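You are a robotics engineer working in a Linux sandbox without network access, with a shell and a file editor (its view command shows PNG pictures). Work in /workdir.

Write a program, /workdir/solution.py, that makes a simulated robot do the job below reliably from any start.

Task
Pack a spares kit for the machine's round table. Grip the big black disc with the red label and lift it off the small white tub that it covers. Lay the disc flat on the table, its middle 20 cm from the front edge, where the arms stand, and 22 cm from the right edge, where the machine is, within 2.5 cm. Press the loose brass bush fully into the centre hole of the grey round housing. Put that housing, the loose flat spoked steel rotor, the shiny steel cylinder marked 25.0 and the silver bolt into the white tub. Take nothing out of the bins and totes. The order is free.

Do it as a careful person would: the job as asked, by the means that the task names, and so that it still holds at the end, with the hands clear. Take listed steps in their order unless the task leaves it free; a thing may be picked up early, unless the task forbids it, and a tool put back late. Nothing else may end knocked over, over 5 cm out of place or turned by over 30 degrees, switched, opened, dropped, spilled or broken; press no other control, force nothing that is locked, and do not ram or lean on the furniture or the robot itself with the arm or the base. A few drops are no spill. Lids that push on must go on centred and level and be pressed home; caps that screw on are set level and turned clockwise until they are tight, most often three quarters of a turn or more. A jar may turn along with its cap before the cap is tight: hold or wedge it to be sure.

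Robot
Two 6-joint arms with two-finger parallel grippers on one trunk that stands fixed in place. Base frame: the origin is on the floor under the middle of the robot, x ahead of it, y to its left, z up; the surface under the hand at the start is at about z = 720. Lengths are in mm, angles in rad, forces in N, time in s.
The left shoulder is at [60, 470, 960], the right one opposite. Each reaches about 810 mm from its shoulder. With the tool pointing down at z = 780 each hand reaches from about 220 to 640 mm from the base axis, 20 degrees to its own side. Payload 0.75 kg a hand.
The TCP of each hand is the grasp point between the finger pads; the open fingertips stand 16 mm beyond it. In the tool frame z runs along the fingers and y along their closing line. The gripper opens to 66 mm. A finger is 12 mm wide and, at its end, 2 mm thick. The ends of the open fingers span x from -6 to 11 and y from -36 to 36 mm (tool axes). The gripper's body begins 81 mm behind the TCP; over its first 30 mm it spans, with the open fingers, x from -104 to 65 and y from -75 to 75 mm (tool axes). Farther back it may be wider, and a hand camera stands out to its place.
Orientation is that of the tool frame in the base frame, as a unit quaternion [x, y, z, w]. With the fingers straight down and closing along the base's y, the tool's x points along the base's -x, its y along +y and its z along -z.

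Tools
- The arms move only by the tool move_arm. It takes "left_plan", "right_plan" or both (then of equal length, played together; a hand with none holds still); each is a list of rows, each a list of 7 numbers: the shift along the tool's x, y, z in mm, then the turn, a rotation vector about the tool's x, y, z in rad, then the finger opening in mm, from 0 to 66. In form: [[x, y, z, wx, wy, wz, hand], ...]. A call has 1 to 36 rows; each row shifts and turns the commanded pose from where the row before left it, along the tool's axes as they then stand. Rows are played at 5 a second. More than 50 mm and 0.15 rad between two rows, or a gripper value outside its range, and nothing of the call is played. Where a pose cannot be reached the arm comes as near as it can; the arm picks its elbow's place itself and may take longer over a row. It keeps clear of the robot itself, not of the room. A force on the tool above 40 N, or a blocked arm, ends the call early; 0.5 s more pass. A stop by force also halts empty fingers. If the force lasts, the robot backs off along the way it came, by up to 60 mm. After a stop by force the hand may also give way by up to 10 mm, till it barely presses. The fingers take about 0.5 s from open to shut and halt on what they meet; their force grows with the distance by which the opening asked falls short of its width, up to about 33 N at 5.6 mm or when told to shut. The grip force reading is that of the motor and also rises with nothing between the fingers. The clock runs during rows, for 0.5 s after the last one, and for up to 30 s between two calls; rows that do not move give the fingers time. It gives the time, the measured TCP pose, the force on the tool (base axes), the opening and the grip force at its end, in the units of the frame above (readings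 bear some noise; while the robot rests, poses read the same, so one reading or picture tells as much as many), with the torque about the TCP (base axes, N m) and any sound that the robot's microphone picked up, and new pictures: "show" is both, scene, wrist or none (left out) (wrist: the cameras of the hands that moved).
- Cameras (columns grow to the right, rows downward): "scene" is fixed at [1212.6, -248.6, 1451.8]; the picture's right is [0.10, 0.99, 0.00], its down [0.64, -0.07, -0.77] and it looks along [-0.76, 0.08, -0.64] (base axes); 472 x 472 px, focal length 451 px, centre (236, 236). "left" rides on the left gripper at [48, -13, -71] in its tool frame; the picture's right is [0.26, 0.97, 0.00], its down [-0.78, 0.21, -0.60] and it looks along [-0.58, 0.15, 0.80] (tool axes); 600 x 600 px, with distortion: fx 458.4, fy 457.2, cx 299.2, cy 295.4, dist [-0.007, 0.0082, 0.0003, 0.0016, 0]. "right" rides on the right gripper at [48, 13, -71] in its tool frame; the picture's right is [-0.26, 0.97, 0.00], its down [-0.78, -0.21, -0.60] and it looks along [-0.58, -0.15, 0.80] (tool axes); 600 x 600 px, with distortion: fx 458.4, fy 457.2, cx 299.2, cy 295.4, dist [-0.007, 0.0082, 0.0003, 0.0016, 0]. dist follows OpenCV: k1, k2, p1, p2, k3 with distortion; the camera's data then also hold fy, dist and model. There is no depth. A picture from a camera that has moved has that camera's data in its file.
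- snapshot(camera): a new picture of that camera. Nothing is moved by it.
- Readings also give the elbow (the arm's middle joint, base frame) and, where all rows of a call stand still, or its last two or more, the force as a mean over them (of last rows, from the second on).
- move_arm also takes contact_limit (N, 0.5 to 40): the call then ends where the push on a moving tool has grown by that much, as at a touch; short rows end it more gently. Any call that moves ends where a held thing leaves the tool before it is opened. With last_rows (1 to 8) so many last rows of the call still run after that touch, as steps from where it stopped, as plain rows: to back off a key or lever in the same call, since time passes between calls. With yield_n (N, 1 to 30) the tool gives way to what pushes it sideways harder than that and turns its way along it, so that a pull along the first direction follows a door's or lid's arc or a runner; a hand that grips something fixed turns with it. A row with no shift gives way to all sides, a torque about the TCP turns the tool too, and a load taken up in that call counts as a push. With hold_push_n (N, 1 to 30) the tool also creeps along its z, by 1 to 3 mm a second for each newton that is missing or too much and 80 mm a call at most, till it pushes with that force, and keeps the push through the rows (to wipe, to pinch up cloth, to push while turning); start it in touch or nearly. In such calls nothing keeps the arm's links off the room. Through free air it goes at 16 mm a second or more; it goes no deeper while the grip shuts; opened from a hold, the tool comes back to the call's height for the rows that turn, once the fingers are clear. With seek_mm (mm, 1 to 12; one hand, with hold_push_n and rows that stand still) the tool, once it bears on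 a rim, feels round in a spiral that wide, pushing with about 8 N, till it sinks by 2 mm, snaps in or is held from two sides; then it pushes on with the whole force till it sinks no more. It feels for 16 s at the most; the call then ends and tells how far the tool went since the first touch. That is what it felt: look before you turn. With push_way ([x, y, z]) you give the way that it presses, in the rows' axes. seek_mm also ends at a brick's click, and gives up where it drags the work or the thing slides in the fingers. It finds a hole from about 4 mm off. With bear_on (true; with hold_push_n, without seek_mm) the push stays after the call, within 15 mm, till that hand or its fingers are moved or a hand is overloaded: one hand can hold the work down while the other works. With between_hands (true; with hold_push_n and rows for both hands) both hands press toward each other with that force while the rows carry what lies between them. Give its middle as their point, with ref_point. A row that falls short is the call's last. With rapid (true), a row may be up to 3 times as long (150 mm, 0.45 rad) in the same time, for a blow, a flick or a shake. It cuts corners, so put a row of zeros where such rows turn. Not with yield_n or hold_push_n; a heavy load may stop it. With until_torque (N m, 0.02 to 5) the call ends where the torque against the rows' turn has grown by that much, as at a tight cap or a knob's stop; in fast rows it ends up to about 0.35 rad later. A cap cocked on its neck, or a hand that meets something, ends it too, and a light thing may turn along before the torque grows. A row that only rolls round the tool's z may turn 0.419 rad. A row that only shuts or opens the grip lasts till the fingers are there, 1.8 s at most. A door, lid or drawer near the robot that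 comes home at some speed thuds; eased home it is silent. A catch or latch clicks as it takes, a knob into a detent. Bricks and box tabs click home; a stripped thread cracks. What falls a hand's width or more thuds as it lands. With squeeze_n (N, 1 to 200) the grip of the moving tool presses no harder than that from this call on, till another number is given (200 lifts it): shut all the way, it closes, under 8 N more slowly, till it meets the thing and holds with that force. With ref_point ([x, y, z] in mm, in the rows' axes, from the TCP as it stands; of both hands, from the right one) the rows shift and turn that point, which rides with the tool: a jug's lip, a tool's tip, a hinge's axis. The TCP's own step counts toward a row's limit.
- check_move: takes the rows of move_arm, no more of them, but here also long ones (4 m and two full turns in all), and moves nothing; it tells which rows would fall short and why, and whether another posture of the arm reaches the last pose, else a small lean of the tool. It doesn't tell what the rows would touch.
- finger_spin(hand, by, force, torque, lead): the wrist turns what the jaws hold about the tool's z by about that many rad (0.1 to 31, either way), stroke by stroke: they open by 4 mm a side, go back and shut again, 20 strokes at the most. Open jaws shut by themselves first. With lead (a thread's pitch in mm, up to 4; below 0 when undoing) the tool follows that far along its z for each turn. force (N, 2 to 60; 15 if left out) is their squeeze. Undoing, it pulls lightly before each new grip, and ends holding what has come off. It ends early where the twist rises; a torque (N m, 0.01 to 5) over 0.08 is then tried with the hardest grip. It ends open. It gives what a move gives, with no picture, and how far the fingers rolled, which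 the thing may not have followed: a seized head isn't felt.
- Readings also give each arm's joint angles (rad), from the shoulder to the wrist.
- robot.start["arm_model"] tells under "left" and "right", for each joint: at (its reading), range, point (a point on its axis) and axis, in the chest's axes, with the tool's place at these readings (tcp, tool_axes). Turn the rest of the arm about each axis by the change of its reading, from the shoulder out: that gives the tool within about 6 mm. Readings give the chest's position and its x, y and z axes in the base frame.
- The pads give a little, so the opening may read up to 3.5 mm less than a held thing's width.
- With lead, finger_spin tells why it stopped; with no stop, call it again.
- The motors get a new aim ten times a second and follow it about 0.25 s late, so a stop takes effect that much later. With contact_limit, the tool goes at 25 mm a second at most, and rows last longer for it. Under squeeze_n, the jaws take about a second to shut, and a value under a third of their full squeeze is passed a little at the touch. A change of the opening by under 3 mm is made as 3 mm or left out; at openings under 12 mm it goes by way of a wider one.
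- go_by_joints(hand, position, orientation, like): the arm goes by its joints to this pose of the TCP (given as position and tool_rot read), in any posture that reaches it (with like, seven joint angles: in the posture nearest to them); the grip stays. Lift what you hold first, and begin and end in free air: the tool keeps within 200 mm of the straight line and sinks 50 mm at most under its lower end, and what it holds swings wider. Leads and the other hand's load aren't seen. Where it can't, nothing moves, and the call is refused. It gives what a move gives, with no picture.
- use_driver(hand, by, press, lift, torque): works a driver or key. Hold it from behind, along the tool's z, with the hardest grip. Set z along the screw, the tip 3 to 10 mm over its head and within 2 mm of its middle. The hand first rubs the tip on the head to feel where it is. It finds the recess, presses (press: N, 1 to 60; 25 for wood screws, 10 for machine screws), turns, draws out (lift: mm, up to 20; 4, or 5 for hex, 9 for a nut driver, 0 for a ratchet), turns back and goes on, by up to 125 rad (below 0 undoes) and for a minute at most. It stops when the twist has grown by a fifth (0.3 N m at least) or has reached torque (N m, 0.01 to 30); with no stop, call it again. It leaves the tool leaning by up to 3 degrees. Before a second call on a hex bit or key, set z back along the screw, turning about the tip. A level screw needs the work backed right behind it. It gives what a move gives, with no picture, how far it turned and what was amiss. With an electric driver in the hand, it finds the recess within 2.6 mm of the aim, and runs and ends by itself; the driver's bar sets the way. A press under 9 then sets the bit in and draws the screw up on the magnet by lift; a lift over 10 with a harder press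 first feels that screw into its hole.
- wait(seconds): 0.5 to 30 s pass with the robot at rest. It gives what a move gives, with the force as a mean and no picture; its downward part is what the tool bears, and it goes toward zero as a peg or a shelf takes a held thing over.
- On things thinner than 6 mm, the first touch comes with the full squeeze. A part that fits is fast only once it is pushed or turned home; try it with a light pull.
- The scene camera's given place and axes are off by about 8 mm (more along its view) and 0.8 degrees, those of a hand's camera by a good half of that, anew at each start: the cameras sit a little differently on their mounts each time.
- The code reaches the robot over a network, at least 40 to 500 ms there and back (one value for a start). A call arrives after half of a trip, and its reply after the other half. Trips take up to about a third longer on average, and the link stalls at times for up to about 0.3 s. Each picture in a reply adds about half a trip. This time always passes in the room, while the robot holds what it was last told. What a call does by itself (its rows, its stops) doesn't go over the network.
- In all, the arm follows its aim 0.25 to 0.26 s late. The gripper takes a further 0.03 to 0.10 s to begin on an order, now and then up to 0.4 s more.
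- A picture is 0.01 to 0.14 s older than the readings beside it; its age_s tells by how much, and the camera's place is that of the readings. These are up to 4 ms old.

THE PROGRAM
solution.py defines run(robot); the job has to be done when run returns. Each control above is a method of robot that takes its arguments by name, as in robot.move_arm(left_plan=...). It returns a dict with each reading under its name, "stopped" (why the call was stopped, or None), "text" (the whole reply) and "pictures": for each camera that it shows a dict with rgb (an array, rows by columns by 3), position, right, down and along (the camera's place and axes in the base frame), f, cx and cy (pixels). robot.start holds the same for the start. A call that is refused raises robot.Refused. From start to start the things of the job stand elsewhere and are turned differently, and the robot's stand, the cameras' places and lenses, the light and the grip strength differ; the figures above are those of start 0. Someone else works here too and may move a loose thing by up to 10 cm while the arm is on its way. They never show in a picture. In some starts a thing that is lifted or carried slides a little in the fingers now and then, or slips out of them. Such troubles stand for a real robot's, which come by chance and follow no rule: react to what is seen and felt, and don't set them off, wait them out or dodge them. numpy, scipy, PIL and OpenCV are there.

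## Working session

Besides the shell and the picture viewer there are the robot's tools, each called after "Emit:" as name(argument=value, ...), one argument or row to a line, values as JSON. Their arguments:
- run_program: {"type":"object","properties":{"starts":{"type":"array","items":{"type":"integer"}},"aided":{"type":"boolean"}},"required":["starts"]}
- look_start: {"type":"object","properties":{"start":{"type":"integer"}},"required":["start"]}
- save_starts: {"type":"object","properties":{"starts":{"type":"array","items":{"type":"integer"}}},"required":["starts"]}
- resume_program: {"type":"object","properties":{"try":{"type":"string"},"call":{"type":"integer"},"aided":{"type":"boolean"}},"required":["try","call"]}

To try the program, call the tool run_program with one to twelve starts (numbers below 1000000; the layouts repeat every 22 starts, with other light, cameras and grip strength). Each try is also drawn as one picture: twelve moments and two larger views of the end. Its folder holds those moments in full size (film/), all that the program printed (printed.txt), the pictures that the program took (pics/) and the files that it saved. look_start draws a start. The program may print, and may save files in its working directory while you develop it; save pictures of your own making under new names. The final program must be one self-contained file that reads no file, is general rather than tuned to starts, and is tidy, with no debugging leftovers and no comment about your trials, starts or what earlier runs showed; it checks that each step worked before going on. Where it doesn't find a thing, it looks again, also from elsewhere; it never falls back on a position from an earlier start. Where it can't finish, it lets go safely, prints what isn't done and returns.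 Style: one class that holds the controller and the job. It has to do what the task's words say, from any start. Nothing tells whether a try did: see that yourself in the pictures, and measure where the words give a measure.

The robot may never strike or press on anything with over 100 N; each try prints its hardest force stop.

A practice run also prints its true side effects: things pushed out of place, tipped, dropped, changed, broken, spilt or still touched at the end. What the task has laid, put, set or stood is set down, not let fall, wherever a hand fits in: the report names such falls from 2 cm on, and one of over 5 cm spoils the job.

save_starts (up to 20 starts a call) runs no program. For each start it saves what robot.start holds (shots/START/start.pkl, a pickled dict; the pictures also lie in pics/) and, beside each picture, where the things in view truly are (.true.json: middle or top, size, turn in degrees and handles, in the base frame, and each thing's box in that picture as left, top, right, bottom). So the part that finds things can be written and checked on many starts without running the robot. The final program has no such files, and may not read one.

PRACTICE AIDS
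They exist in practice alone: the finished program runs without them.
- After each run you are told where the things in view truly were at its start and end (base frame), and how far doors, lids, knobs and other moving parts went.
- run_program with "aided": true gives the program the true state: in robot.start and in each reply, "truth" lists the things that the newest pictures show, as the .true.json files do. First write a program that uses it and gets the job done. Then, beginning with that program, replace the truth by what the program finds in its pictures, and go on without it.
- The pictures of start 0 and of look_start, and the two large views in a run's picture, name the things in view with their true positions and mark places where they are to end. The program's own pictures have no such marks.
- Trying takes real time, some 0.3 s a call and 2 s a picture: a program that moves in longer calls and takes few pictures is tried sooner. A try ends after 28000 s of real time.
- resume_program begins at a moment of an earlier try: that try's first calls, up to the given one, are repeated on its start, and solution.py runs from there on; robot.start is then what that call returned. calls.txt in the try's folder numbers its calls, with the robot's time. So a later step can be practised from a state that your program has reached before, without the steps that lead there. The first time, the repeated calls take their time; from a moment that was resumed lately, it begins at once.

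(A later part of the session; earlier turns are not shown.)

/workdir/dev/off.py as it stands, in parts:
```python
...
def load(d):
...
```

```bash
cd /workdir; awk -F'[][]' '$2>=22' runs/031_start19/out.txt | sed 's/  */ /g' | cut -c1-170 | head -45; echo; grep -n -m1 SETBACK runs/031_start0/out.txt;  awk -F'[][]' '$2>=22' runs/031_start0/out.txt | sed 's/  */ /g' | cut -c1-170 | head -110
```

```text
[22] mount left namespace(shift=array([ 2.3, -2.3, -0.8]), merit=np.float64(0.9833333333333333))
[22] edges namespace(point=array([ 224.1, -200.4, 720. ]), normal=array([-1., -0., 0.])) namespace(point=array([ 373.7, -501.1, 720. ]), normal=array([-0., -1., 0.])) goa
[22] disc [540.9 2.5 745. ] truth err [4.9 2.5]
[22] housing [310.8 128. 720. ] truth err [3.8 2. ]
[22] bush [430.3 162.5 720. ] truth err [4.3 2.5]
[22] cylinder [482.5 197. 720. ] truth err [4.5 3. ]
[22] rotor [470.5 325.9 720. ] truth err [4.5 3.9]
[22] bolt [ 407.7 -133.8 720. ] truth err [4.7 2.2]
[22] left [-0.1 0.6 -0.5 -1.5 0.2 -0.6] [-0.2 -0.3 4.9] [-0.3 -0.2 0. ]
[22] right [-0.5 0.7 -0.8 0.8 0.4 -0.4] [0.2 0.3 4.6] [ 0.2 -0. -0. ]
[22] grip disc right lean 38.0 yaw 44.5 cost 11.91 draw [-149.9 -4. 0. ] []
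[24] mv l t 79.8 to [ 300. 420. 1000.] err [-0. -0.5 1.1] D 343 F [3.3, -1.4, 0.3] gap 66.0 
[25] mv r t 85.4 to [506. -31. 866.] err [0.1 1.6 1.8] D 507 F [4.6, 3.2, -3.0] gap 45.9 
[26] see disc [542. 1.5 745.2] yaw 0 fit 0.97 view 0.42 truth ([536.0, 0.0, 773.0], 745.0, -90.0, 0)
[26] -> [540.9 2.5 745. ]
[27] mv r t 88.2 to [519. -19. 842.] err [-0.5 -1.2 -1. ] D 521 F [-8.5, -8.3, -3.1] gap 45.9 
[28] mv r t 90.0 to [526. -12. 830.] err [ 0.7 -0.7 -0.7] D 531 F [3.6, 3.6, -1.6] gap 45.9 
[29] mv r t 92.5 to [537. -1. 810.] err [0.4 1. 0.6] D 546 F [6.7, 5.9, -1.5] gap 45.9 
[32] mv r t 102.4 to [388. -4. 811.] err [2.9 0.3 0.5] D 450 F [4.4, 4.0, -0.1] gap 21.8 disc 
[33] mv r t 104.6 to [388. -4. 825.] err [ 0.8 0.4 -4.7] D 450 F [5.4, 6.0, -8.9] gap 21.8 disc 
[35] mv r t 113.4 to [ 420. -282. 806.] err [ 3.4 -1.1 2.6] D 291 F [2.9, -0.1, -5.9] gap 21.8 disc 
[36] mv r t 115.2 to [ 420. -282. 806.] err [2.7 0.3 1.2] D 291 F [3.9, 3.2, -5.9] gap 21.8 disc 
[37] mv r t 117.1 to [ 420. -282. 806.] err [0.4 0.2 0.4] D 289 F [1.0, 3.3, -8.1] gap 21.8 disc 
[38] mv r t 119.3 to [ 420. -282. 784.] err [ 1.5 -0.2 2.9] D 289 F [-2.6, 1.7, -5.4] gap 21.8 disc 
[41] mv r t 124.6 to [ 421. -281. 832.] err [0.1 2.5 2.4] D 291 F [2.4, 0.8, 0.0] gap 45.9 
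[43] mv r t 127.5 to [ 402. -270. 971.] err [ 18.3 -8.3 -125.5] D 302 F [0.5, 1.1, -6.0] gap 66.0 
[44] see disc NONE truth ([422.0, -281.0, 748.0], 720.0, -122.0, 0)
[45] mv r t 129.4 to [ 402. -268. 1022.] err [ 71. 0.4 -181. ] D 291 F [-7.7, -6.3, 8.8] gap 66.0 
[46] see disc NONE truth ([422.0, -281.0, 748.0], 720.0, -122.0, 0)
[46] SETBACK the right arm can't reach that far
[46] SETBACK the right arm can't reach that far
[46] SETBACK the right arm can't reach that far
[46] SETBACK the right arm can't reach that far
[46] SETBACK the right arm can't reach that far
[46] SETBACK the right arm can't reach that far
[46] SETBACK the right arm can't reach that far
[46] SETBACK the right arm can't reach that far
[46] SETBACK the right arm can't reach that far
[46] SETBACK the right arm can't reach that far
[46] SETBACK the right arm can't reach that far
[46] SETBACK the right arm can't reach that far
[46] SETBACK the right arm can't reach that far
[46] SETBACK the right arm can't reach that far
[46] SETBACK the right arm can't reach that far
[46] SETBACK the right arm can't reach that far

160:[118] SETBACK the bush has met something on its way down
[22] mount left namespace(shift=array([ 0.8, 4.9, -1. ]), merit=np.float64(0.9666666666666667))
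[22] edges namespace(point=array([ 316.2, -206.9, 720. ]), normal=array([-1., -0., 0.])) namespace(point=array([ 473.4, -594.8, 720. ]), normal=array([ 0., -1., 0.])) goa
[22] disc [ 533.7 -155.9 745. ] truth err [-6.3 6.1]
[22] housing [361. -20.6 720. ] truth err [-8. 4.4]
[22] bush [421.6 3.4 720. ] truth err [-8.4 5.4]
[22] cylinder [466. 67.7 720. ] truth err [-9. 5.7]
[22] rotor [515.5 185.7 720. ] truth err [-12.5 9.7]
[22] bolt [ 363.7 -323.9 720. ] truth err [-1.3 3.1]
[22] left [-1.7 -0.4 1.7 4.2 1.9 1.8] [1.4 4.4 9. ] [ 0.1 -0. -0. ]
[22] right [ 1.1 0.2 -0.6 0.2 -0.1 0.9] [-1.4 -4.4 -2. ] [-0. -0.2 0. ]
[22] grip disc right lean 15.0 yaw 33.56 cost 1.76 draw [-25. -16.6 0. ] []
[24] mv l t 79.4 to [ 300. 420. 1000.] err [ 0.9 -0.8 0.2] D 343 F [3.3, -2.2, 0.2] gap 65.9 
[25] mv r t 84.3 to [ 518. -166. 878.] err [0.9 0.9 0.9] D 512 F [6.3, 3.1, -1.8] gap 46.1 
[26] see disc [ 536.8 -155. 740.7] yaw 0 fit 1.00 view 0.50 truth ([540.0, -162.0, 773.0], 745.0, -90.0, 0)
[26] -> [ 534.5 -156.1 744.4]
[27] mv r t 86.6 to [ 527. -161. 844.] err [-1.4 -0.7 0.4] D 512 F [-12.0, -7.9, -3.4] gap 46.1 
[28] mv r t 88.4 to [ 530. -159. 830.] err [-0.2 0.5 0.6] D 515 F [-1.2, -0.8, -1.5] gap 46.1 
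[29] mv r t 90.7 to [ 534. -156. 810.] err [0.7 0. 1. ] D 519 F [-5.8, -3.8, -2.7] gap 46.1 
[32] mv r t 95.9 to [ 510. -172. 811.] err [-0.2 -0.4 -0.2] D 488 F [-2.5, -1.7, 0.2] gap 22.5 disc 
[33] mv r t 98.1 to [ 510. -172. 825.] err [-0.4 -0. -3.5] D 490 F [6.3, 4.1, -8.3] gap 22.5 disc 
[34] mv r t 105.2 to [ 522. -374. 807.] err [ 0.5 0.2 -1. ] D 422 F [5.1, 2.3, -6.8] gap 22.5 disc 
[35] mv r t 107.4 to [ 522. -374. 785.] err [-0.5 -0. 1.6] D 420 F [-9.6, -2.7, -6.5] gap 22.5 disc 
[38] mv r t 112.2 to [ 521. -374. 831.] err [1.1 0.5 2.2] D 426 F [6.7, 2.5, -1.4] gap 46.5 
[40] mv r t 117.1 to [ 486. -362. 954.] err [-1.2 -0.9 1.6] D 523 F [-3.3, -0.4, -1.9] gap 65.9 
[41] see disc [ 521.2 -374.5 717.7] yaw 0 fit 1.00 view 0.91 truth ([522.0, -380.0, 748.0], 720.0, -112.0, 0)
[41] -> [ 520.6 -374.4 719.8]
[42] mv r t 120.6 to [ 442. -195. 958.] err [0.3 1. 0.8] D 520 F [8.6, 5.1, 1.5] gap 65.9 
[43] see tub [ 511.3 -173.2 718.2] yaw 1 fit 1.00 view 1.00 truth ([515.0, -179.0, 750.0], 720.0, -90.0, 0)
[43] -> [ 510.6 -173.5 719.9]
[43] grip bush right lean 10.0 yaw 52.63 cost 3.3 draw [0. 0. 0.] []
[45] mv r t 126.4 to [413. -8. 834.] err [ 0.3 -0.4 -2.1] D 552 F [11.9, 15.6, -0.1] gap 37.9 
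[46] see bush [422.1 3.7 717. ] yaw 0 fit 0.96 view 1.00 truth ([430.0, -2.0, 726.0], 720.0, -90.0, 0)
[46] -> [421.5 3. 719.9]
[47] mv r t 129.4 to [420. 1. 766.] err [-0.7 -1.9 1.1] D 557 F [-7.8, -10.0, -1.6] gap 37.9 
[48] see bush [420.5 2.4 720.9] yaw -0 fit 0.76 view 1.00 truth ([430.0, -2.0, 726.0], 720.0, -90.0, 0)
[48] -> [421.7 3.4 720.1]
[49] mv r t 132.3 to [422. 4. 746.] err [-0. -0.6 -0.6] D 562 F [9.6, 12.4, -3.6] gap 37.9 
[52] mv r t 136.9 to [422. 4. 759.] err [0.8 0.2 1.1] D 562 F [10.3, 12.6, -2.1] gap 19.3 bush 
[53] mv r t 141.1 to [362. -20. 807.] err [0.4 1.1 1.8] D 509 F [5.2, 9.3, -0.9] gap 19.3 bush 
[54] see bush [361.7 -19.6 783.9] yaw -0 fit 0.71 view 0.76 truth ([370.0, -24.0, 790.0], 783.0, -86.0, 0)
[54] see housing [361.2 -20.7 720. ] yaw -0 fit 0.88 view 0.89 truth ([369.0, -25.0, 735.0], 720.0, -38.0, 0)
[54] -> [361.2 -20.5 720. ]
[54] rel [ 0.5 1.3 63.9]
[55] mv r t 144.2 to [362. -19. 781.] err [-0.2 0.2 -0.5] D 508 F [7.2, 10.6, -1.3] gap 19.3 bush 
[56] see bush [361.8 -19.2 755.2] yaw 0 fit 0.71 view 0.76 truth ([370.0, -24.0, 762.0], 755.0, -86.0, 0)
[56] see housing [361.5 -20.1 719.7] yaw -0 fit 0.85 view 0.68 truth ([369.0, -25.0, 735.0], 720.0, -38.0, 0)
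[56] -> [361.3 -20.3 719.9]
[56] rel [ 0.4 1. 35.3]
[57] mv r t 147.8 to [362. -19. 767.] err [-0.8 -0.8 -0.2] D 508 F [-3.8, -6.5, -1.0] gap 19.3 bush 
[58] press 4.0 [360.3 -20.9 765. ] [1.3, 2.8, 5.8]
[60] see bush [360.6 -21.9 739.8] yaw 0 fit 0.75 view 0.76 truth ([368.0, -27.0, 747.0], 740.0, -86.0, 1)
[60] see housing [360.5 -22.3 720. ] yaw -0 fit 0.91 view 0.47 truth ([368.0, -27.0, 735.0], 720.0, -38.0, 0)
[60] -> [360.5 -22. 720. ]
[60] rel [ 0.1 0.3 19.8]
[60] miss [-1. 0.5 -0.5] aim [0.5 0.7 0. ]
[61] mv r t 154.4 to [362. -20. 779.] err [-0.2 -1.1 -0.8] D 508 F [4.2, 7.2, -1.9] gap 19.3 bush 
[62] mv r t 157.4 to [362. -20. 765.] err [-0.8 -1.9 -0.4] D 507 F [1.1, 1.0, -2.0] gap 19.3 bush 
[63] press 4.0 [361.3 -21.8 764.3] [8.2, 11.7, 7.0]
[65] see bush [360.4 -23.8 740.7] yaw 0 fit 0.77 view 0.76 truth ([369.0, -28.0, 746.0], 739.0, -86.0, 1)
[65] see housing [361.3 -23.2 720. ] yaw 0 fit 0.91 view 0.47 truth ([369.0, -29.0, 735.0], 720.0, -37.0, 0)
[65] -> [361.2 -22.8 720. ]
[65] rel [-1. -0.6 20.6]
[65] miss [-1.7 0.7 -0.5] aim [1. 1.1 0. ]
[66] mv r t 163.9 to [364. -19. 779.] err [-0.1 -1.8 -1.2] D 509 F [2.1, 1.9, -2.7] gap 19.3 bush 
[67] mv r t 166.9 to [364. -19. 765.] err [ 0. 1. -0.6] D 510 F [5.4, 7.5, -4.3] gap 19.3 bush 
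[68] press 4.0 [363.8 -19. 763.4] [3.3, 2.2, 6.7]
[70] see bush [362.5 -22.1 740.8] yaw -0 fit 0.79 view 0.76 truth ([372.0, -26.0, 745.0], 739.0, -86.0, 1)
[70] see housing [364.1 -20.8 719.7] yaw 0 fit 0.96 view 0.49 truth ([372.0, -27.0, 735.0], 720.0, -36.0, 0)
[70] -> [363.7 -20.8 719.9]
[70] rel [-1.6 -1.2 20.9]
[70] miss [-2.4 0.8 -0.5] aim [1.8 1.7 0. ]
[71] mv r t 173.5 to [368. -16. 778.] err [-0.2 0.3 0.9] D 514 F [8.6, 12.9, -2.1] gap 19.3 bush 
[72] mv r t 176.7 to [368. -16. 764.] err [-0. 0.4 0.6] D 514 F [6.8, 10.4, -1.7] gap 19.3 bush 
[73] press 4.0 [367. -16.9 762.8] [1.5, 1.7, 5.5]
[75] see bush [365.2 -19.8 740.8] yaw 0 fit 0.80 view 0.75 truth ([375.0, -24.0, 745.0], 738.0, -85.0, 0)
[75] see housing [367.2 -18.2 719.6] yaw 0 fit 0.94 view 0.49 truth ([375.0, -24.0, 735.0], 720.0, -36.0, 0)
[75] -> [366.9 -18.4 719.9]
[75] rel [-1.9 -1.5 20.9]
[75] miss [-2.8 0.9 -0.5] aim [2.7 2.5 0. ]
[76] mv r t 183.6 to [373. -12. 777.] err [-1. -0.2 -0.5] D 519 F [1.0, 2.3, -3.2] gap 19.2 bush 
[77] mv r t 186.6 to [373. -12. 763.] err [ 0.8 -0.3 0.4] D 520 F [9.4, 13.1, -2.5] gap 19.2 bush 
[78] press 4.0 [371.6 -15. 762.1] [-3.4, -3.8, 5.9]
[80] see bush [369.8 -17.9 740.3] yaw 0 fit 0.78 view 0.75 truth ([380.0, -22.0, 744.0], 738.0, -85.0, 0)
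[80] see housing [371.8 -16.2 719.6] yaw 0 fit 0.91 view 0.49 truth ([380.0, -22.0, 735.0], 720.0, -36.0, 0)
[80] -> [371.7 -16.4 719.8]
[80] rel [-1.8 -1.5 20.5]
[80] miss [-3.1 0.8 -0.5] aim [3.8 3.4 0. ]
[81] mv r t 193.3 to [378. -9. 777.] err [-0.6 -0.4 0.4] D 525 F [2.9, 4.3, -2.4] gap 19.2 bush 
[82] mv r t 196.6 to [378. -9. 763.] err [-0. -0.9 -0.3] D 524 F [-2.9, -4.4, -1.5] gap 19.2 bush 
[83] press 4.0 [377.6 -10.6 762.1] [0.6, 2.0, 8.6]
[85] see bush [375.8 -13. 741. ] yaw 0 fit 0.78 view 0.75 truth ([386.0, -16.0, 744.0], 737.0, -85.0, 0)
[85] see housing [378.2 -10.7 719.8] yaw -0 fit 0.94 view 0.49 truth ([386.0, -16.0, 735.0], 720.0, -36.0, 0)
[85] -> [378.2 -10.8 719.9]
[85] rel [-2.3 -2.3 21.1]
[85] miss [-3.6 0.7 -0.5] aim [4. 4. 0.]
[86] mv r t 203.3 to [385. -3. 776.] err [ 0.1 -1.9 -0.8] D 532 F [-0.5, -2.9, -2.7] gap 19.2 bush 
[87] mv r t 206.3 to [385. -3. 762.] err [-0.9 0.6 0.7] D 534 F [1.7, 2.7, -1.4] gap 19.2 bush 
[88] press 4.0 [382.9 -3.8 761.8] [2.1, 3.5, 8.9]
[90] see bush [380.8 -6.4 740.9] yaw 0 fit 0.82 view 0.75 truth ([391.0, -10.0, 744.0], 737.0, -85.0, 0)
[90] see housing [383.2 -4.2 719.7] yaw 0 fit 0.96 view 0.49 truth ([392.0, -10.0, 735.0], 720.0, -36.0, 0)
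[90] -> [383.2 -4.3 719.9]
[90] rel [-2.3 -2.1 21. ]
[90] miss [-3.5 0.8 -0.4] aim [4. 4. 0.]
[91] mv r t 213.1 to [390. 3. 776.] err [ 0.1 -2. -1.3] D 541 F [-2.4, -2.9, -3.1] gap 19.2 bush 
[92] mv r t 216.1 to [390. 3. 762.] err [ 0.8 2.2 -0.4] D 544 F [12.7, 17.0, -2.5] gap 19.2 bush 
[93] press 4.0 [389.8 4.5 762. ] [12.5, 16.3, 9.8]
[95] see bush [387.3 1.2 741.2] yaw 0 fit 0.78 view 0.75 truth ([398.0, -2.0, 744.0], 737.0, -85.0, 0)
[95] see housing [389.8 3.6 719.9] yaw 0 fit 0.94 view 0.49 truth ([399.0, -2.0, 735.0], 720.0, -36.0, 0)
[95] -> [389.8 3.6 720. ]
[95] rel [-2.5 -2.3 21.2]
```

View /workdir/runs/031_start0/film.png

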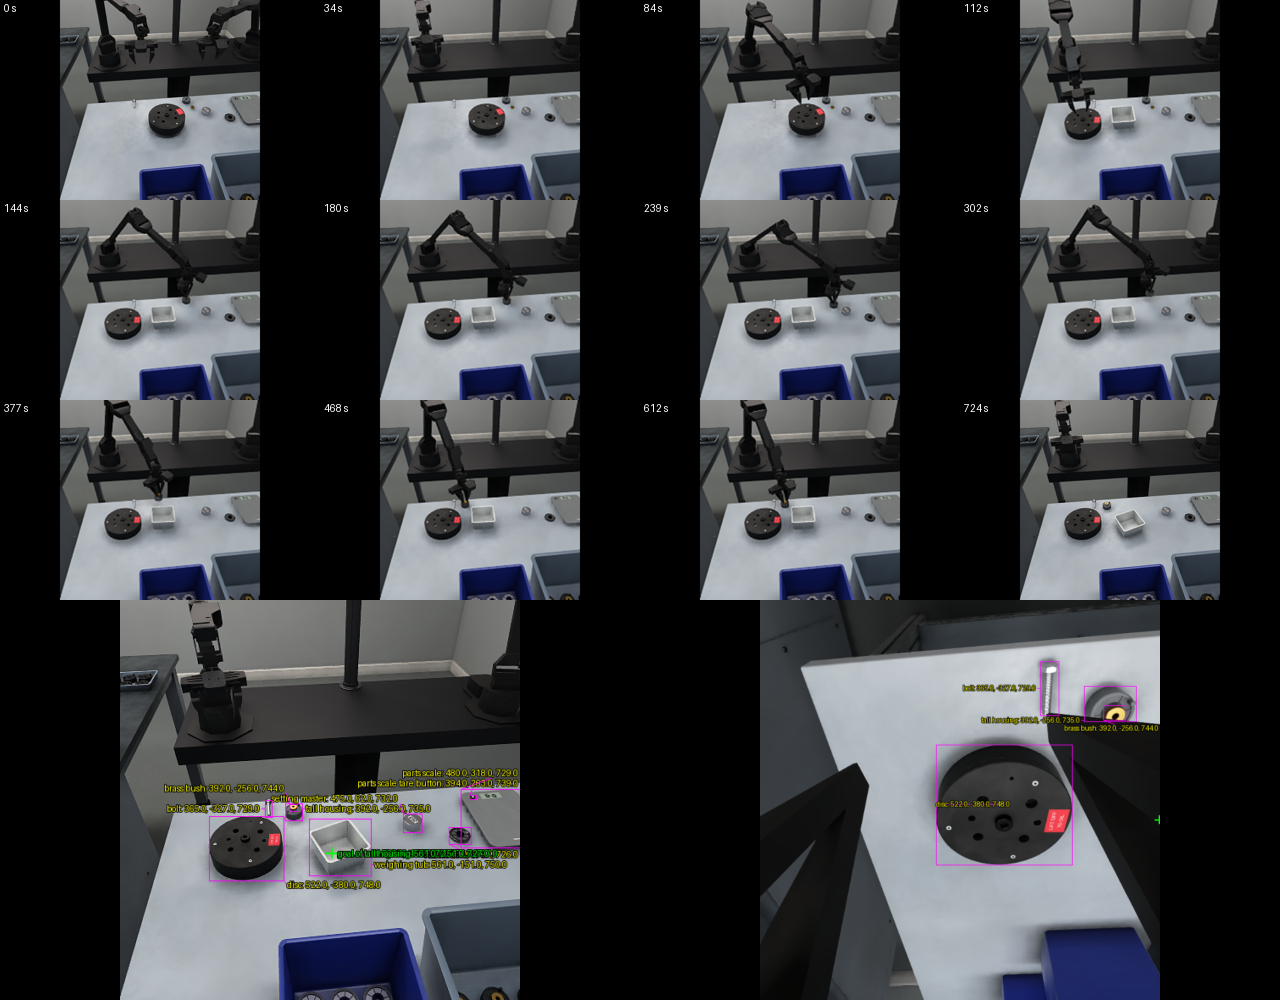

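```bash
cd /workdir; cat > tmp/t51.py <<'EOF'
import pickle,sys,numpy as np
np.set_printoptions(suppress=True,precision=2,linewidth=200)
for d in ('031_start19','030_start19'):
    L=pickle.load(open(f'runs/{d}/log.pkl','rb'))
    for i in range(38,46):
        n,kw,r=L[i]
        print(d,i,n,len(kw.get('right_plan') or []),r['right_position'],r['right_joint angles'],r['right_elbow'],r['stopped'],r['text'][:260].replace('\n',' | ') if i in(43,45) else '')
print(L[0][2]['arm_model']['right']['range'], L[0][2]['arm_model']['right']['point'])
L=pickle.load(open(f'runs/031_start19/log.pkl','rb'))
print(np.array(L[43][1]['right_plan'])); print(L[43][2]['text'])
EOF
python3 tmp/t51.py; awk -F'[][]' '$2>=38 && $2<=45' runs/030_start19/out.txt | sed 's/  */ /g' | cut -c1-170
```

```text
031_start19 38 move_arm 8 [415.6, -281.2, 783.7] [0.6, 0.382, 0.0, 2.356, -2.344, 0.323, 2.665] [198.2, -376.2, 1215.8] None 
031_start19 39 move_arm 1 [415.6, -280.1, 783.8] [0.6, 0.382, 0.0, 2.356, -2.361, 0.321, 2.679] [198.2, -376.2, 1215.8] None 
031_start19 40 move_arm 3 [415.4, -279.9, 783.7] [0.6, 0.382, 0.0, 2.356, -2.368, 0.321, 2.679] [198.2, -376.2, 1215.8] None 
031_start19 41 move_arm 10 [415.6, -277.4, 830.7] [0.6, 0.22, 0.0, 2.354, -1.915, 0.227, 2.215] [162.0, -400.0, 1240.2] None 
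031_start19 42 move_arm 3 [416.3, -278.1, 831.3] [0.602, 0.22, 0.0, 2.354, -1.913, 0.232, 2.208] [162.0, -400.0, 1240.2] None 
031_start19 43 move_arm 19 [414.8, -276.7, 842.2] [0.586, 0.178, 0.0, 2.311, -1.208, 0.188, 1.48] [153.0, -408.0, 1245.0] None t: 127.5 | left_position: [296.9, 415.2, 996.8] | left_tool_rot: [0.092, 0.996, -0.014, 0.005] | left_contact_force: [1.1, 0.1, 0.2] | left_wrist_torque: [0.01, 0.02, 0.04] | left_finger_gap: 66.0 | left_gripper_force: 0.0 | left_joint angles: [0.204, -0.368, 0.0, 2.157, 0.
[40] mv r t 115.7 to [ 422. -277. 838.] err [0.3 2. 2.3] D 292 F [-1.4, 2.2, -0.7] gap 45.9 
[42] mv r t 121.5 to [ 404. -265. 971.] err [-0. -0.3 0.1] D 509 F [2.2, 1.2, 0.5] gap 66.0 
[43] see disc [ 430.3 -276.3 719.7] yaw 0 fit 1.00 view 1.00 truth ([428.0, -277.0, 748.0], 720.0, -123.0, 0)
[43] -> [ 430.3 -276.3 720. ]
[44] mv r t 125.4 to [316. -68. 963.] err [ 2.2 -0.7 1.1] D 509 F [-2.4, -5.2, -3.6] gap 66.0 
[45] see tub [391.6 -2.9 719.3] yaw -0 fit 1.00 view 1.00 truth ([390.0, -5.0, 750.0], 720.0, -90.0, 0)
[45] -> [391.3 -3.2 719.9]
[45] grip bush left lean 5.0 yaw -9.99 cost 0.23 draw [0. 0. 0.] []Traceback (most recent call last):
  File "/workdir/tmp/t51.py", line 7, in <module>
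    print(d,i,n,len(kw.get('right_plan') or []),r['right_position'],r['right_joint angles'],r['right_elbow'],r['stopped'],r['text'][:260].replace('\n',' | ') if i in(43,45) else '')
                                                ~^^^^^^^^^^^^^^^^^^
KeyError: 'right_position'
```

```bash
cd /workdir; sed -i 's/        n,kw,r=L\[i\]/        n,kw,r=L[i]\n        if n=="snapshot": continue/; s/,r\[.text.\]\[:260\].*$/)/; s/range(38,46)/range(33,46)/' tmp/t51.py; python3 tmp/t51.py | cut -c1-400
```

```text
031_start19 33 move_arm 8 [384.1, -3.8, 818.8] [1.012, 0.607, 0.0, 1.677, -0.609, 0.248, 0.763] [177.1, -283.1, 1171.9] None
031_start19 34 move_arm 36 [417.7, -282.0, 805.4] [0.599, 0.307, 0.0, 2.351, -2.124, 0.276, 2.436] [182.0, -387.2, 1228.0] None
031_start19 35 move_arm 1 [417.6, -282.1, 805.3] [0.599, 0.307, 0.0, 2.351, -2.119, 0.276, 2.433] [182.0, -387.2, 1228.0] None
031_start19 36 move_arm 6 [416.9, -280.7, 803.9] [0.6, 0.311, 0.0, 2.353, -2.155, 0.274, 2.466] [183.0, -386.1, 1227.0] None
031_start19 37 move_arm 6 [414.6, -280.8, 803.1] [0.602, 0.311, 0.0, 2.356, -2.142, 0.272, 2.452] [182.0, -385.9, 1228.0] None
031_start19 38 move_arm 8 [415.6, -281.2, 783.7] [0.6, 0.382, 0.0, 2.356, -2.344, 0.323, 2.665] [198.2, -376.2, 1215.8] None
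031_start19 39 move_arm 1 [415.6, -280.1, 783.8] [0.6, 0.382, 0.0, 2.356, -2.361, 0.321, 2.679] [198.2, -376.2, 1215.8] None
031_start19 40 move_arm 3 [415.4, -279.9, 783.7] [0.6, 0.382, 0.0, 2.356, -2.368, 0.321, 2.679] [198.2, -376.2, 1215.8] None
031_start19 41 move_arm 10 [415.6, -277.4, 830.7] [0.6, 0.22, 0.0, 2.354, -1.915, 0.227, 2.215] [162.0, -400.0, 1240.2] None
031_start19 42 move_arm 3 [416.3, -278.1, 831.3] [0.602, 0.22, 0.0, 2.354, -1.913, 0.232, 2.208] [162.0, -400.0, 1240.2] None
031_start19 43 move_arm 19 [414.8, -276.7, 842.2] [0.586, 0.178, 0.0, 2.311, -1.208, 0.188, 1.48] [153.0, -408.0, 1245.0] None
031_start19 45 move_arm 29 [466.9, -265.5, 837.2] [0.607, 0.424, 0.0, 2.349, -2.653, 0.756, 3.065] [206.3, -369.0, 1208.9] None
030_start19 33 move_arm 8 [383.3, -4.1, 819.9] [1.014, 0.604, 0.0, 1.679, -0.614, 0.251, 0.77] [176.0, -284.1, 1173.1] None
030_start19 34 move_arm 36 [420.2, -278.0, 807.0] [0.607, 0.312, 0.0, 2.344, -2.131, 0.288, 2.442] [182.1, -384.9, 1227.0] None
030_start19 35 move_arm 1 [420.3, -277.8, 807.1] [0.607, 0.311, 0.0, 2.344, -2.136, 0.288, 2.445] [182.1, -384.9, 1227.0] None
030_start19 36 move_arm 6 [418.4, -279.3, 804.5] [0.604, 0.314, 0.0, 2.346, -2.126, 0.278, 2.433] [183.1, -385.0, 1227.2] None
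030_start19 37 move_arm 8 [421.0, -275.5, 789.5] [0.609, 0.377, 0.0, 2.339, -2.318, 0.326, 2.639] [196.3, -375.1, 1216.9] None
030_start19 38 move_arm 1 [420.9, -275.0, 789.5] [0.609, 0.377, 0.0, 2.339, -2.327, 0.325, 2.644] [196.3, -375.1, 1216.9] None
030_start19 39 move_arm 3 [420.9, -274.3, 789.9] [0.609, 0.375, 0.0, 2.339, -2.337, 0.325, 2.655] [196.3, -375.1, 1216.9] None
030_start19 40 move_arm 10 [421.2, -272.9, 837.0] [0.607, 0.216, 0.0, 2.335, -1.868, 0.234, 2.166] [161.0, -400.0, 1239.9] None
030_start19 41 move_arm 3 [421.1, -273.4, 836.7] [0.607, 0.216, 0.0, 2.334, -1.857, 0.232, 2.152] [161.0, -400.0, 1239.9] None
030_start19 42 move_arm 19 [403.5, -266.4, 968.6] [0.536, 0.403, 0.0, 1.356, -0.002, 1.73, 0.049] [208.0, -381.9, 1212.1] None
030_start19 44 move_arm 15 [318.3, -68.7, 961.2] [1.011, 0.396, 0.0, 1.354, -0.028, 1.335, 0.052] [151.0, -326.2, 1214.0] None
[[-3.05433, 3.05433], [-1.81514, 1.22173], [0.0, 0.0], [0.03491, 3.10669], [-3.05433, 3.05433], [-1.8326, 2.19911], [-3.05433, 3.05433]] [[60.0, -470.0, -48.1], [60.0, -470.0, 0.0], [60.0, -470.0, 0.0], [132.8, -341.1, 267.6], [229.7, -169.5, 302.1], [278.1, -83.8, 319.4], [277.5, -84.8, 214.7]]
[[-12.53   3.96  -7.59  -0.02  -0.01   0.01  66.  ]
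 [ -3.91   1.09  -4.41  -0.01   0.03  -0.01  66.  ]
 [ -4.95  -1.89  -7.16   0.01   0.06  -0.01  66.  ]
 [ -5.03   1.08  -9.76  -0.01   0.08  -0.02  66.  ]
 [ -4.77   1.4  -12.07  -0.01   0.1   -0.02  66.  ]
 [  2.42   0.42  -0.48   0.     0.07  -0.01  66.  ]
 [  2.44   0.45  -0.3    0.     0.07  -0.01  66.  ]
 [ -2.39   1.84 -14.92  -0.01   0.12  -0.03  66.  ]
 [ -0.65   1.88 -15.06  -0.     0.12  -0.03  66.  ]
 [  1.     1.82 -14.27   0.     0.11  -0.03  66.  ]
 [  2.4    2.89 -12.62   0.     0.1   -0.03  66.  ]
 [  2.87   1.41 -10.33   0.     0.08  -0.02  66.  ]
 [  2.76   1.07  -7.58   0.     0.06  -0.01  66.  ]
 [  1.84  -1.96  -4.62   0.02   0.04  -0.01  66.  ]
 [  0.66  -1.27  -1.55   0.01   0.01  -0.    66.  ]
 [  0.     0.     0.     0.     0.     0.    66.  ]
 [  0.     0.     0.     0.     0.     0.    66.  ]
 [  2.13   0.26  -5.16  -0.01  -0.02   0.01  66.  ]
 [  0.     0.     0.     0.     0.     0.    66.  ]]
t: 127.5
left_position: [296.9, 415.2, 996.8]
left_tool_rot: [0.092, 0.996, -0.014, 0.005]
left_contact_force: [1.1, 0.1, 0.2]
left_wrist_torque: [0.01, 0.02, 0.04]
left_finger_gap: 66.0
left_gripper_force: 0.0
left_joint angles: [0.204, -0.368, 0.0, 2.157, 0.028, 1.34, 0.012]
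left_elbow: [9.1, 481.2, 1261.0]
right_position: [414.8, -276.7, 842.2]
right_tool_rot: [-0.121, 0.946, 0.044, 0.297]
right_contact_force: [0.5, 1.1, -6.0]
right_wrist_torque: [-0.17, -0.03, -0.13]
right_finger_gap: 66.0
right_gripper_force: 0.0
right_joint angles: [0.586, 0.178, 0.0, 2.311, -1.208, 0.188, 1.48]
right_elbow: [153.0, -408.0, 1245.0]
right hand out of reach, approached as far as the arm can: row 3 (row 3: the arm can't take that pose from this posture; short by 6.0 mm and 0.035 rad)
right joints allow a turn about the tool's z of: [1.571, -4.538]
chest position: [0.1, -0.0, 960.1]
chest axes: [[1.0, 0.0, 0.0], [0.0, 1.0, 0.0], [0.0, 0.0, 1.0]]
```

```bash
cd /workdir; python3 - <<'EOF'
import pickle,glob,collections,re
c=collections.Counter()
for f in sorted(glob.glob('runs/0[23]*/log.pkl')):
    try: L=pickle.load(open(f,'rb'))
    except Exception as e: continue
    for n,kw,r in L[1:]:
        for l in r['text'].split('\n'):
            if not re.match(r'(t|left_\w+( angles)?|right_\w+( angles)?|chest \w+|truth.*):',l): c[n+': '+re.sub(r'-?[\d.]+','#',l)[:150]]+=1
for k,v in c.most_common(40): print(v,k)
L=pickle.load(open('runs/031_start19/log.pkl','rb')); print([k for k in L[43][2]])
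EOF
```

```text
3828 move_arm: right joints allow a turn about the tool's z of: [#, #]
2522 move_arm: left joints allow a turn about the tool's z of: [#, #]
1848 snapshot: taken
1569 move_arm: left_mean force: [#, #, #]
1569 move_arm: right_mean force: [#, #, #]
278 move_arm: stops so far: #, the hardest at # N
44 go_by_joints: stops so far: #, the hardest at # N
37 move_arm: stopped in row # (right hand): the force on the tool passed its limit at # N (the readings are from after the stop); the commanded pose is now the mea
27 move_arm: heard: snap
11 move_arm: stopped in row # (right hand): the held thing left the tool; the commanded pose is now the measured one
6 move_arm: stopped in row # (left hand): the force on the tool passed its limit at # N (the readings are from after the stop); the commanded pose is now the meas
1 move_arm: stopped in row # (left hand): the held thing left the tool; the commanded pose is now the measured one
1 move_arm: right hand out of reach, approached as far as the arm can: row # (row #: the arm can't take that pose from this posture; short by # mm and # rad)
1 move_arm: right hand out of reach, approached as far as the arm can: row # (row #: joint # at its end (# is at the shoulder); short by # mm and # rad)
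['stopped', 'text', 't', 'left_position', 'left_tool_rot', 'left_contact_force', 'left_wrist_torque', 'left_finger_gap', 'left_gripper_force', 'left_joint angles', 'left_elbow', 'right_position', 'right_tool_rot', 'right_contact_force', 'right_wrist_torque', 'right_finger_gap', 'right_gripper_force', 'right_joint angles', 'right_elbow', 'right hand out of reach, approached as far as the arm can', "right joints allow a turn about the tool's z of", 'chest position', 'chest axes', 'truth', 'pictures']
```

```bash
cd /workdir; cat > tmp/t52.py <<'EOF'
import pickle,glob,re,sys
for f in sorted(glob.glob('runs/0[23]*/log.pkl')):
    try: L=pickle.load(open(f,'rb'))
    except Exception as e: continue
    d=f.split('/')[1]
    if d<'025': continue
    idx=[i for i,(n,kw,r) in enumerate(L) if 'heard' in r.get('text','')]
    out=open(f.replace('log.pkl','out.txt')).read().split('\n')
    s=''
    for i in idx:
        s+=f' {i}:'+' '.join([re.sub(r'\s+',' ',l)[:26] for l in out if l.startswith(f'[{i}]')][:1])
    print(d,s, '| proud',re.findall(r'proud (\S+) (\[.*\])','\n'.join(out)))
EOF
python3 tmp/t52.py
```

```text
025_start0  | proud []
025_start1  88:[88] press 25.0 [393.7 34. | proud []
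025_start2  | proud []
025_start8  | proud []
026_start4  233:[233] press 25.0 [312.1 -3 | proud []
026_start5  69:[69] top press [ 0.7 -0.1  | proud []
026_start6  | proud []
026_start8  88:[88] press 25.0 [293.9 -11 | proud []
027_start4  69:[69] press 25.0 [326.6 -47 | proud []
027_start6  115:[115] press 25.0 [381.3 73 | proud []
027_start7  | proud []
027_start9  66:[66] top press [-1.7 -2.6  | proud []
028_start10  130:[130] press 26.0 [379.4 -1 | proud [('0.29', '[736.0, 749.0]')]
028_start11  70:[70] press 26.0 [362.8 -27 | proud [('0.02', '[736.0, 749.0]')]
028_start12  96:[96] press 31.0 [338.3 89. | proud [('1.32', '[737.0, 750.0]'), ('0.02', '[736.0, 749.0]')]
028_start14  107:[107] press 31.0 [266.1 14 | proud [('None', '[735.0, 757.0]'), ('1.22', '[737.0, 750.0]'), ('0.16', '[736.0, 749.0]')]
028_start16  72:[72] press 26.0 [339.3 31. | proud [('0.44', '[736.0, 749.0]')]
028_start6  77:[77] press 26.0 [376.9 79. | proud [('-0.0', '[736.0, 749.0]')]
029_start12  89:[89] press 26.0 [336.1 90. | proud [('0.01', '[736.0, 749.0]')]
029_start13  91:[91] press 26.0 [386.5 50. | proud [('-0.26', '[736.0, 749.0]')]
029_start15  89:[89] press 31.0 [296.7 68. | proud [('1.49', '[737.0, 750.0]'), ('0.24', '[736.0, 749.0]')]
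029_start16  72:[72] press 26.0 [341.2 30. | proud [('0.5', '[736.0, 749.0]')]
030_start17  134:[134] press 26.0 [272.7 99 | proud [('0.39', '[736.0, 749.0]')]
030_start18  102:[102] press 26.0 [273.5 47 | proud [('-0.12', '[736.0, 749.0]')]
030_start19  78:[78] top press [-0.9 2.9 - | proud [('0.24', '[736.0, 749.0]')]
030_start20  71:[71] press 26.0 [266.3 25. | proud [('-0.01', '[736.0, 749.0]')]
030_start21  119:[119] press 26.0 [440. 22. | proud [('0.14', '[736.0, 749.0]')]
031_start0  | proud []
031_start17  71:[71] press 26.0 [272.4 101 | proud [('0.21', '[736.0, 749.0]')]
031_start19  | proud []
031_start3  73:[73] press 26.0 [303.6 -27 | proud [('0.03', '[736.0, 749.0]')]
031_start8  90:[90] press 26.0 [294.4 -11 | proud [('0.68', '[736.0, 749.0]'), ('0.72', '[736.0, 749.0]'), ('0.94', '[736.0, 749.0]')]
```

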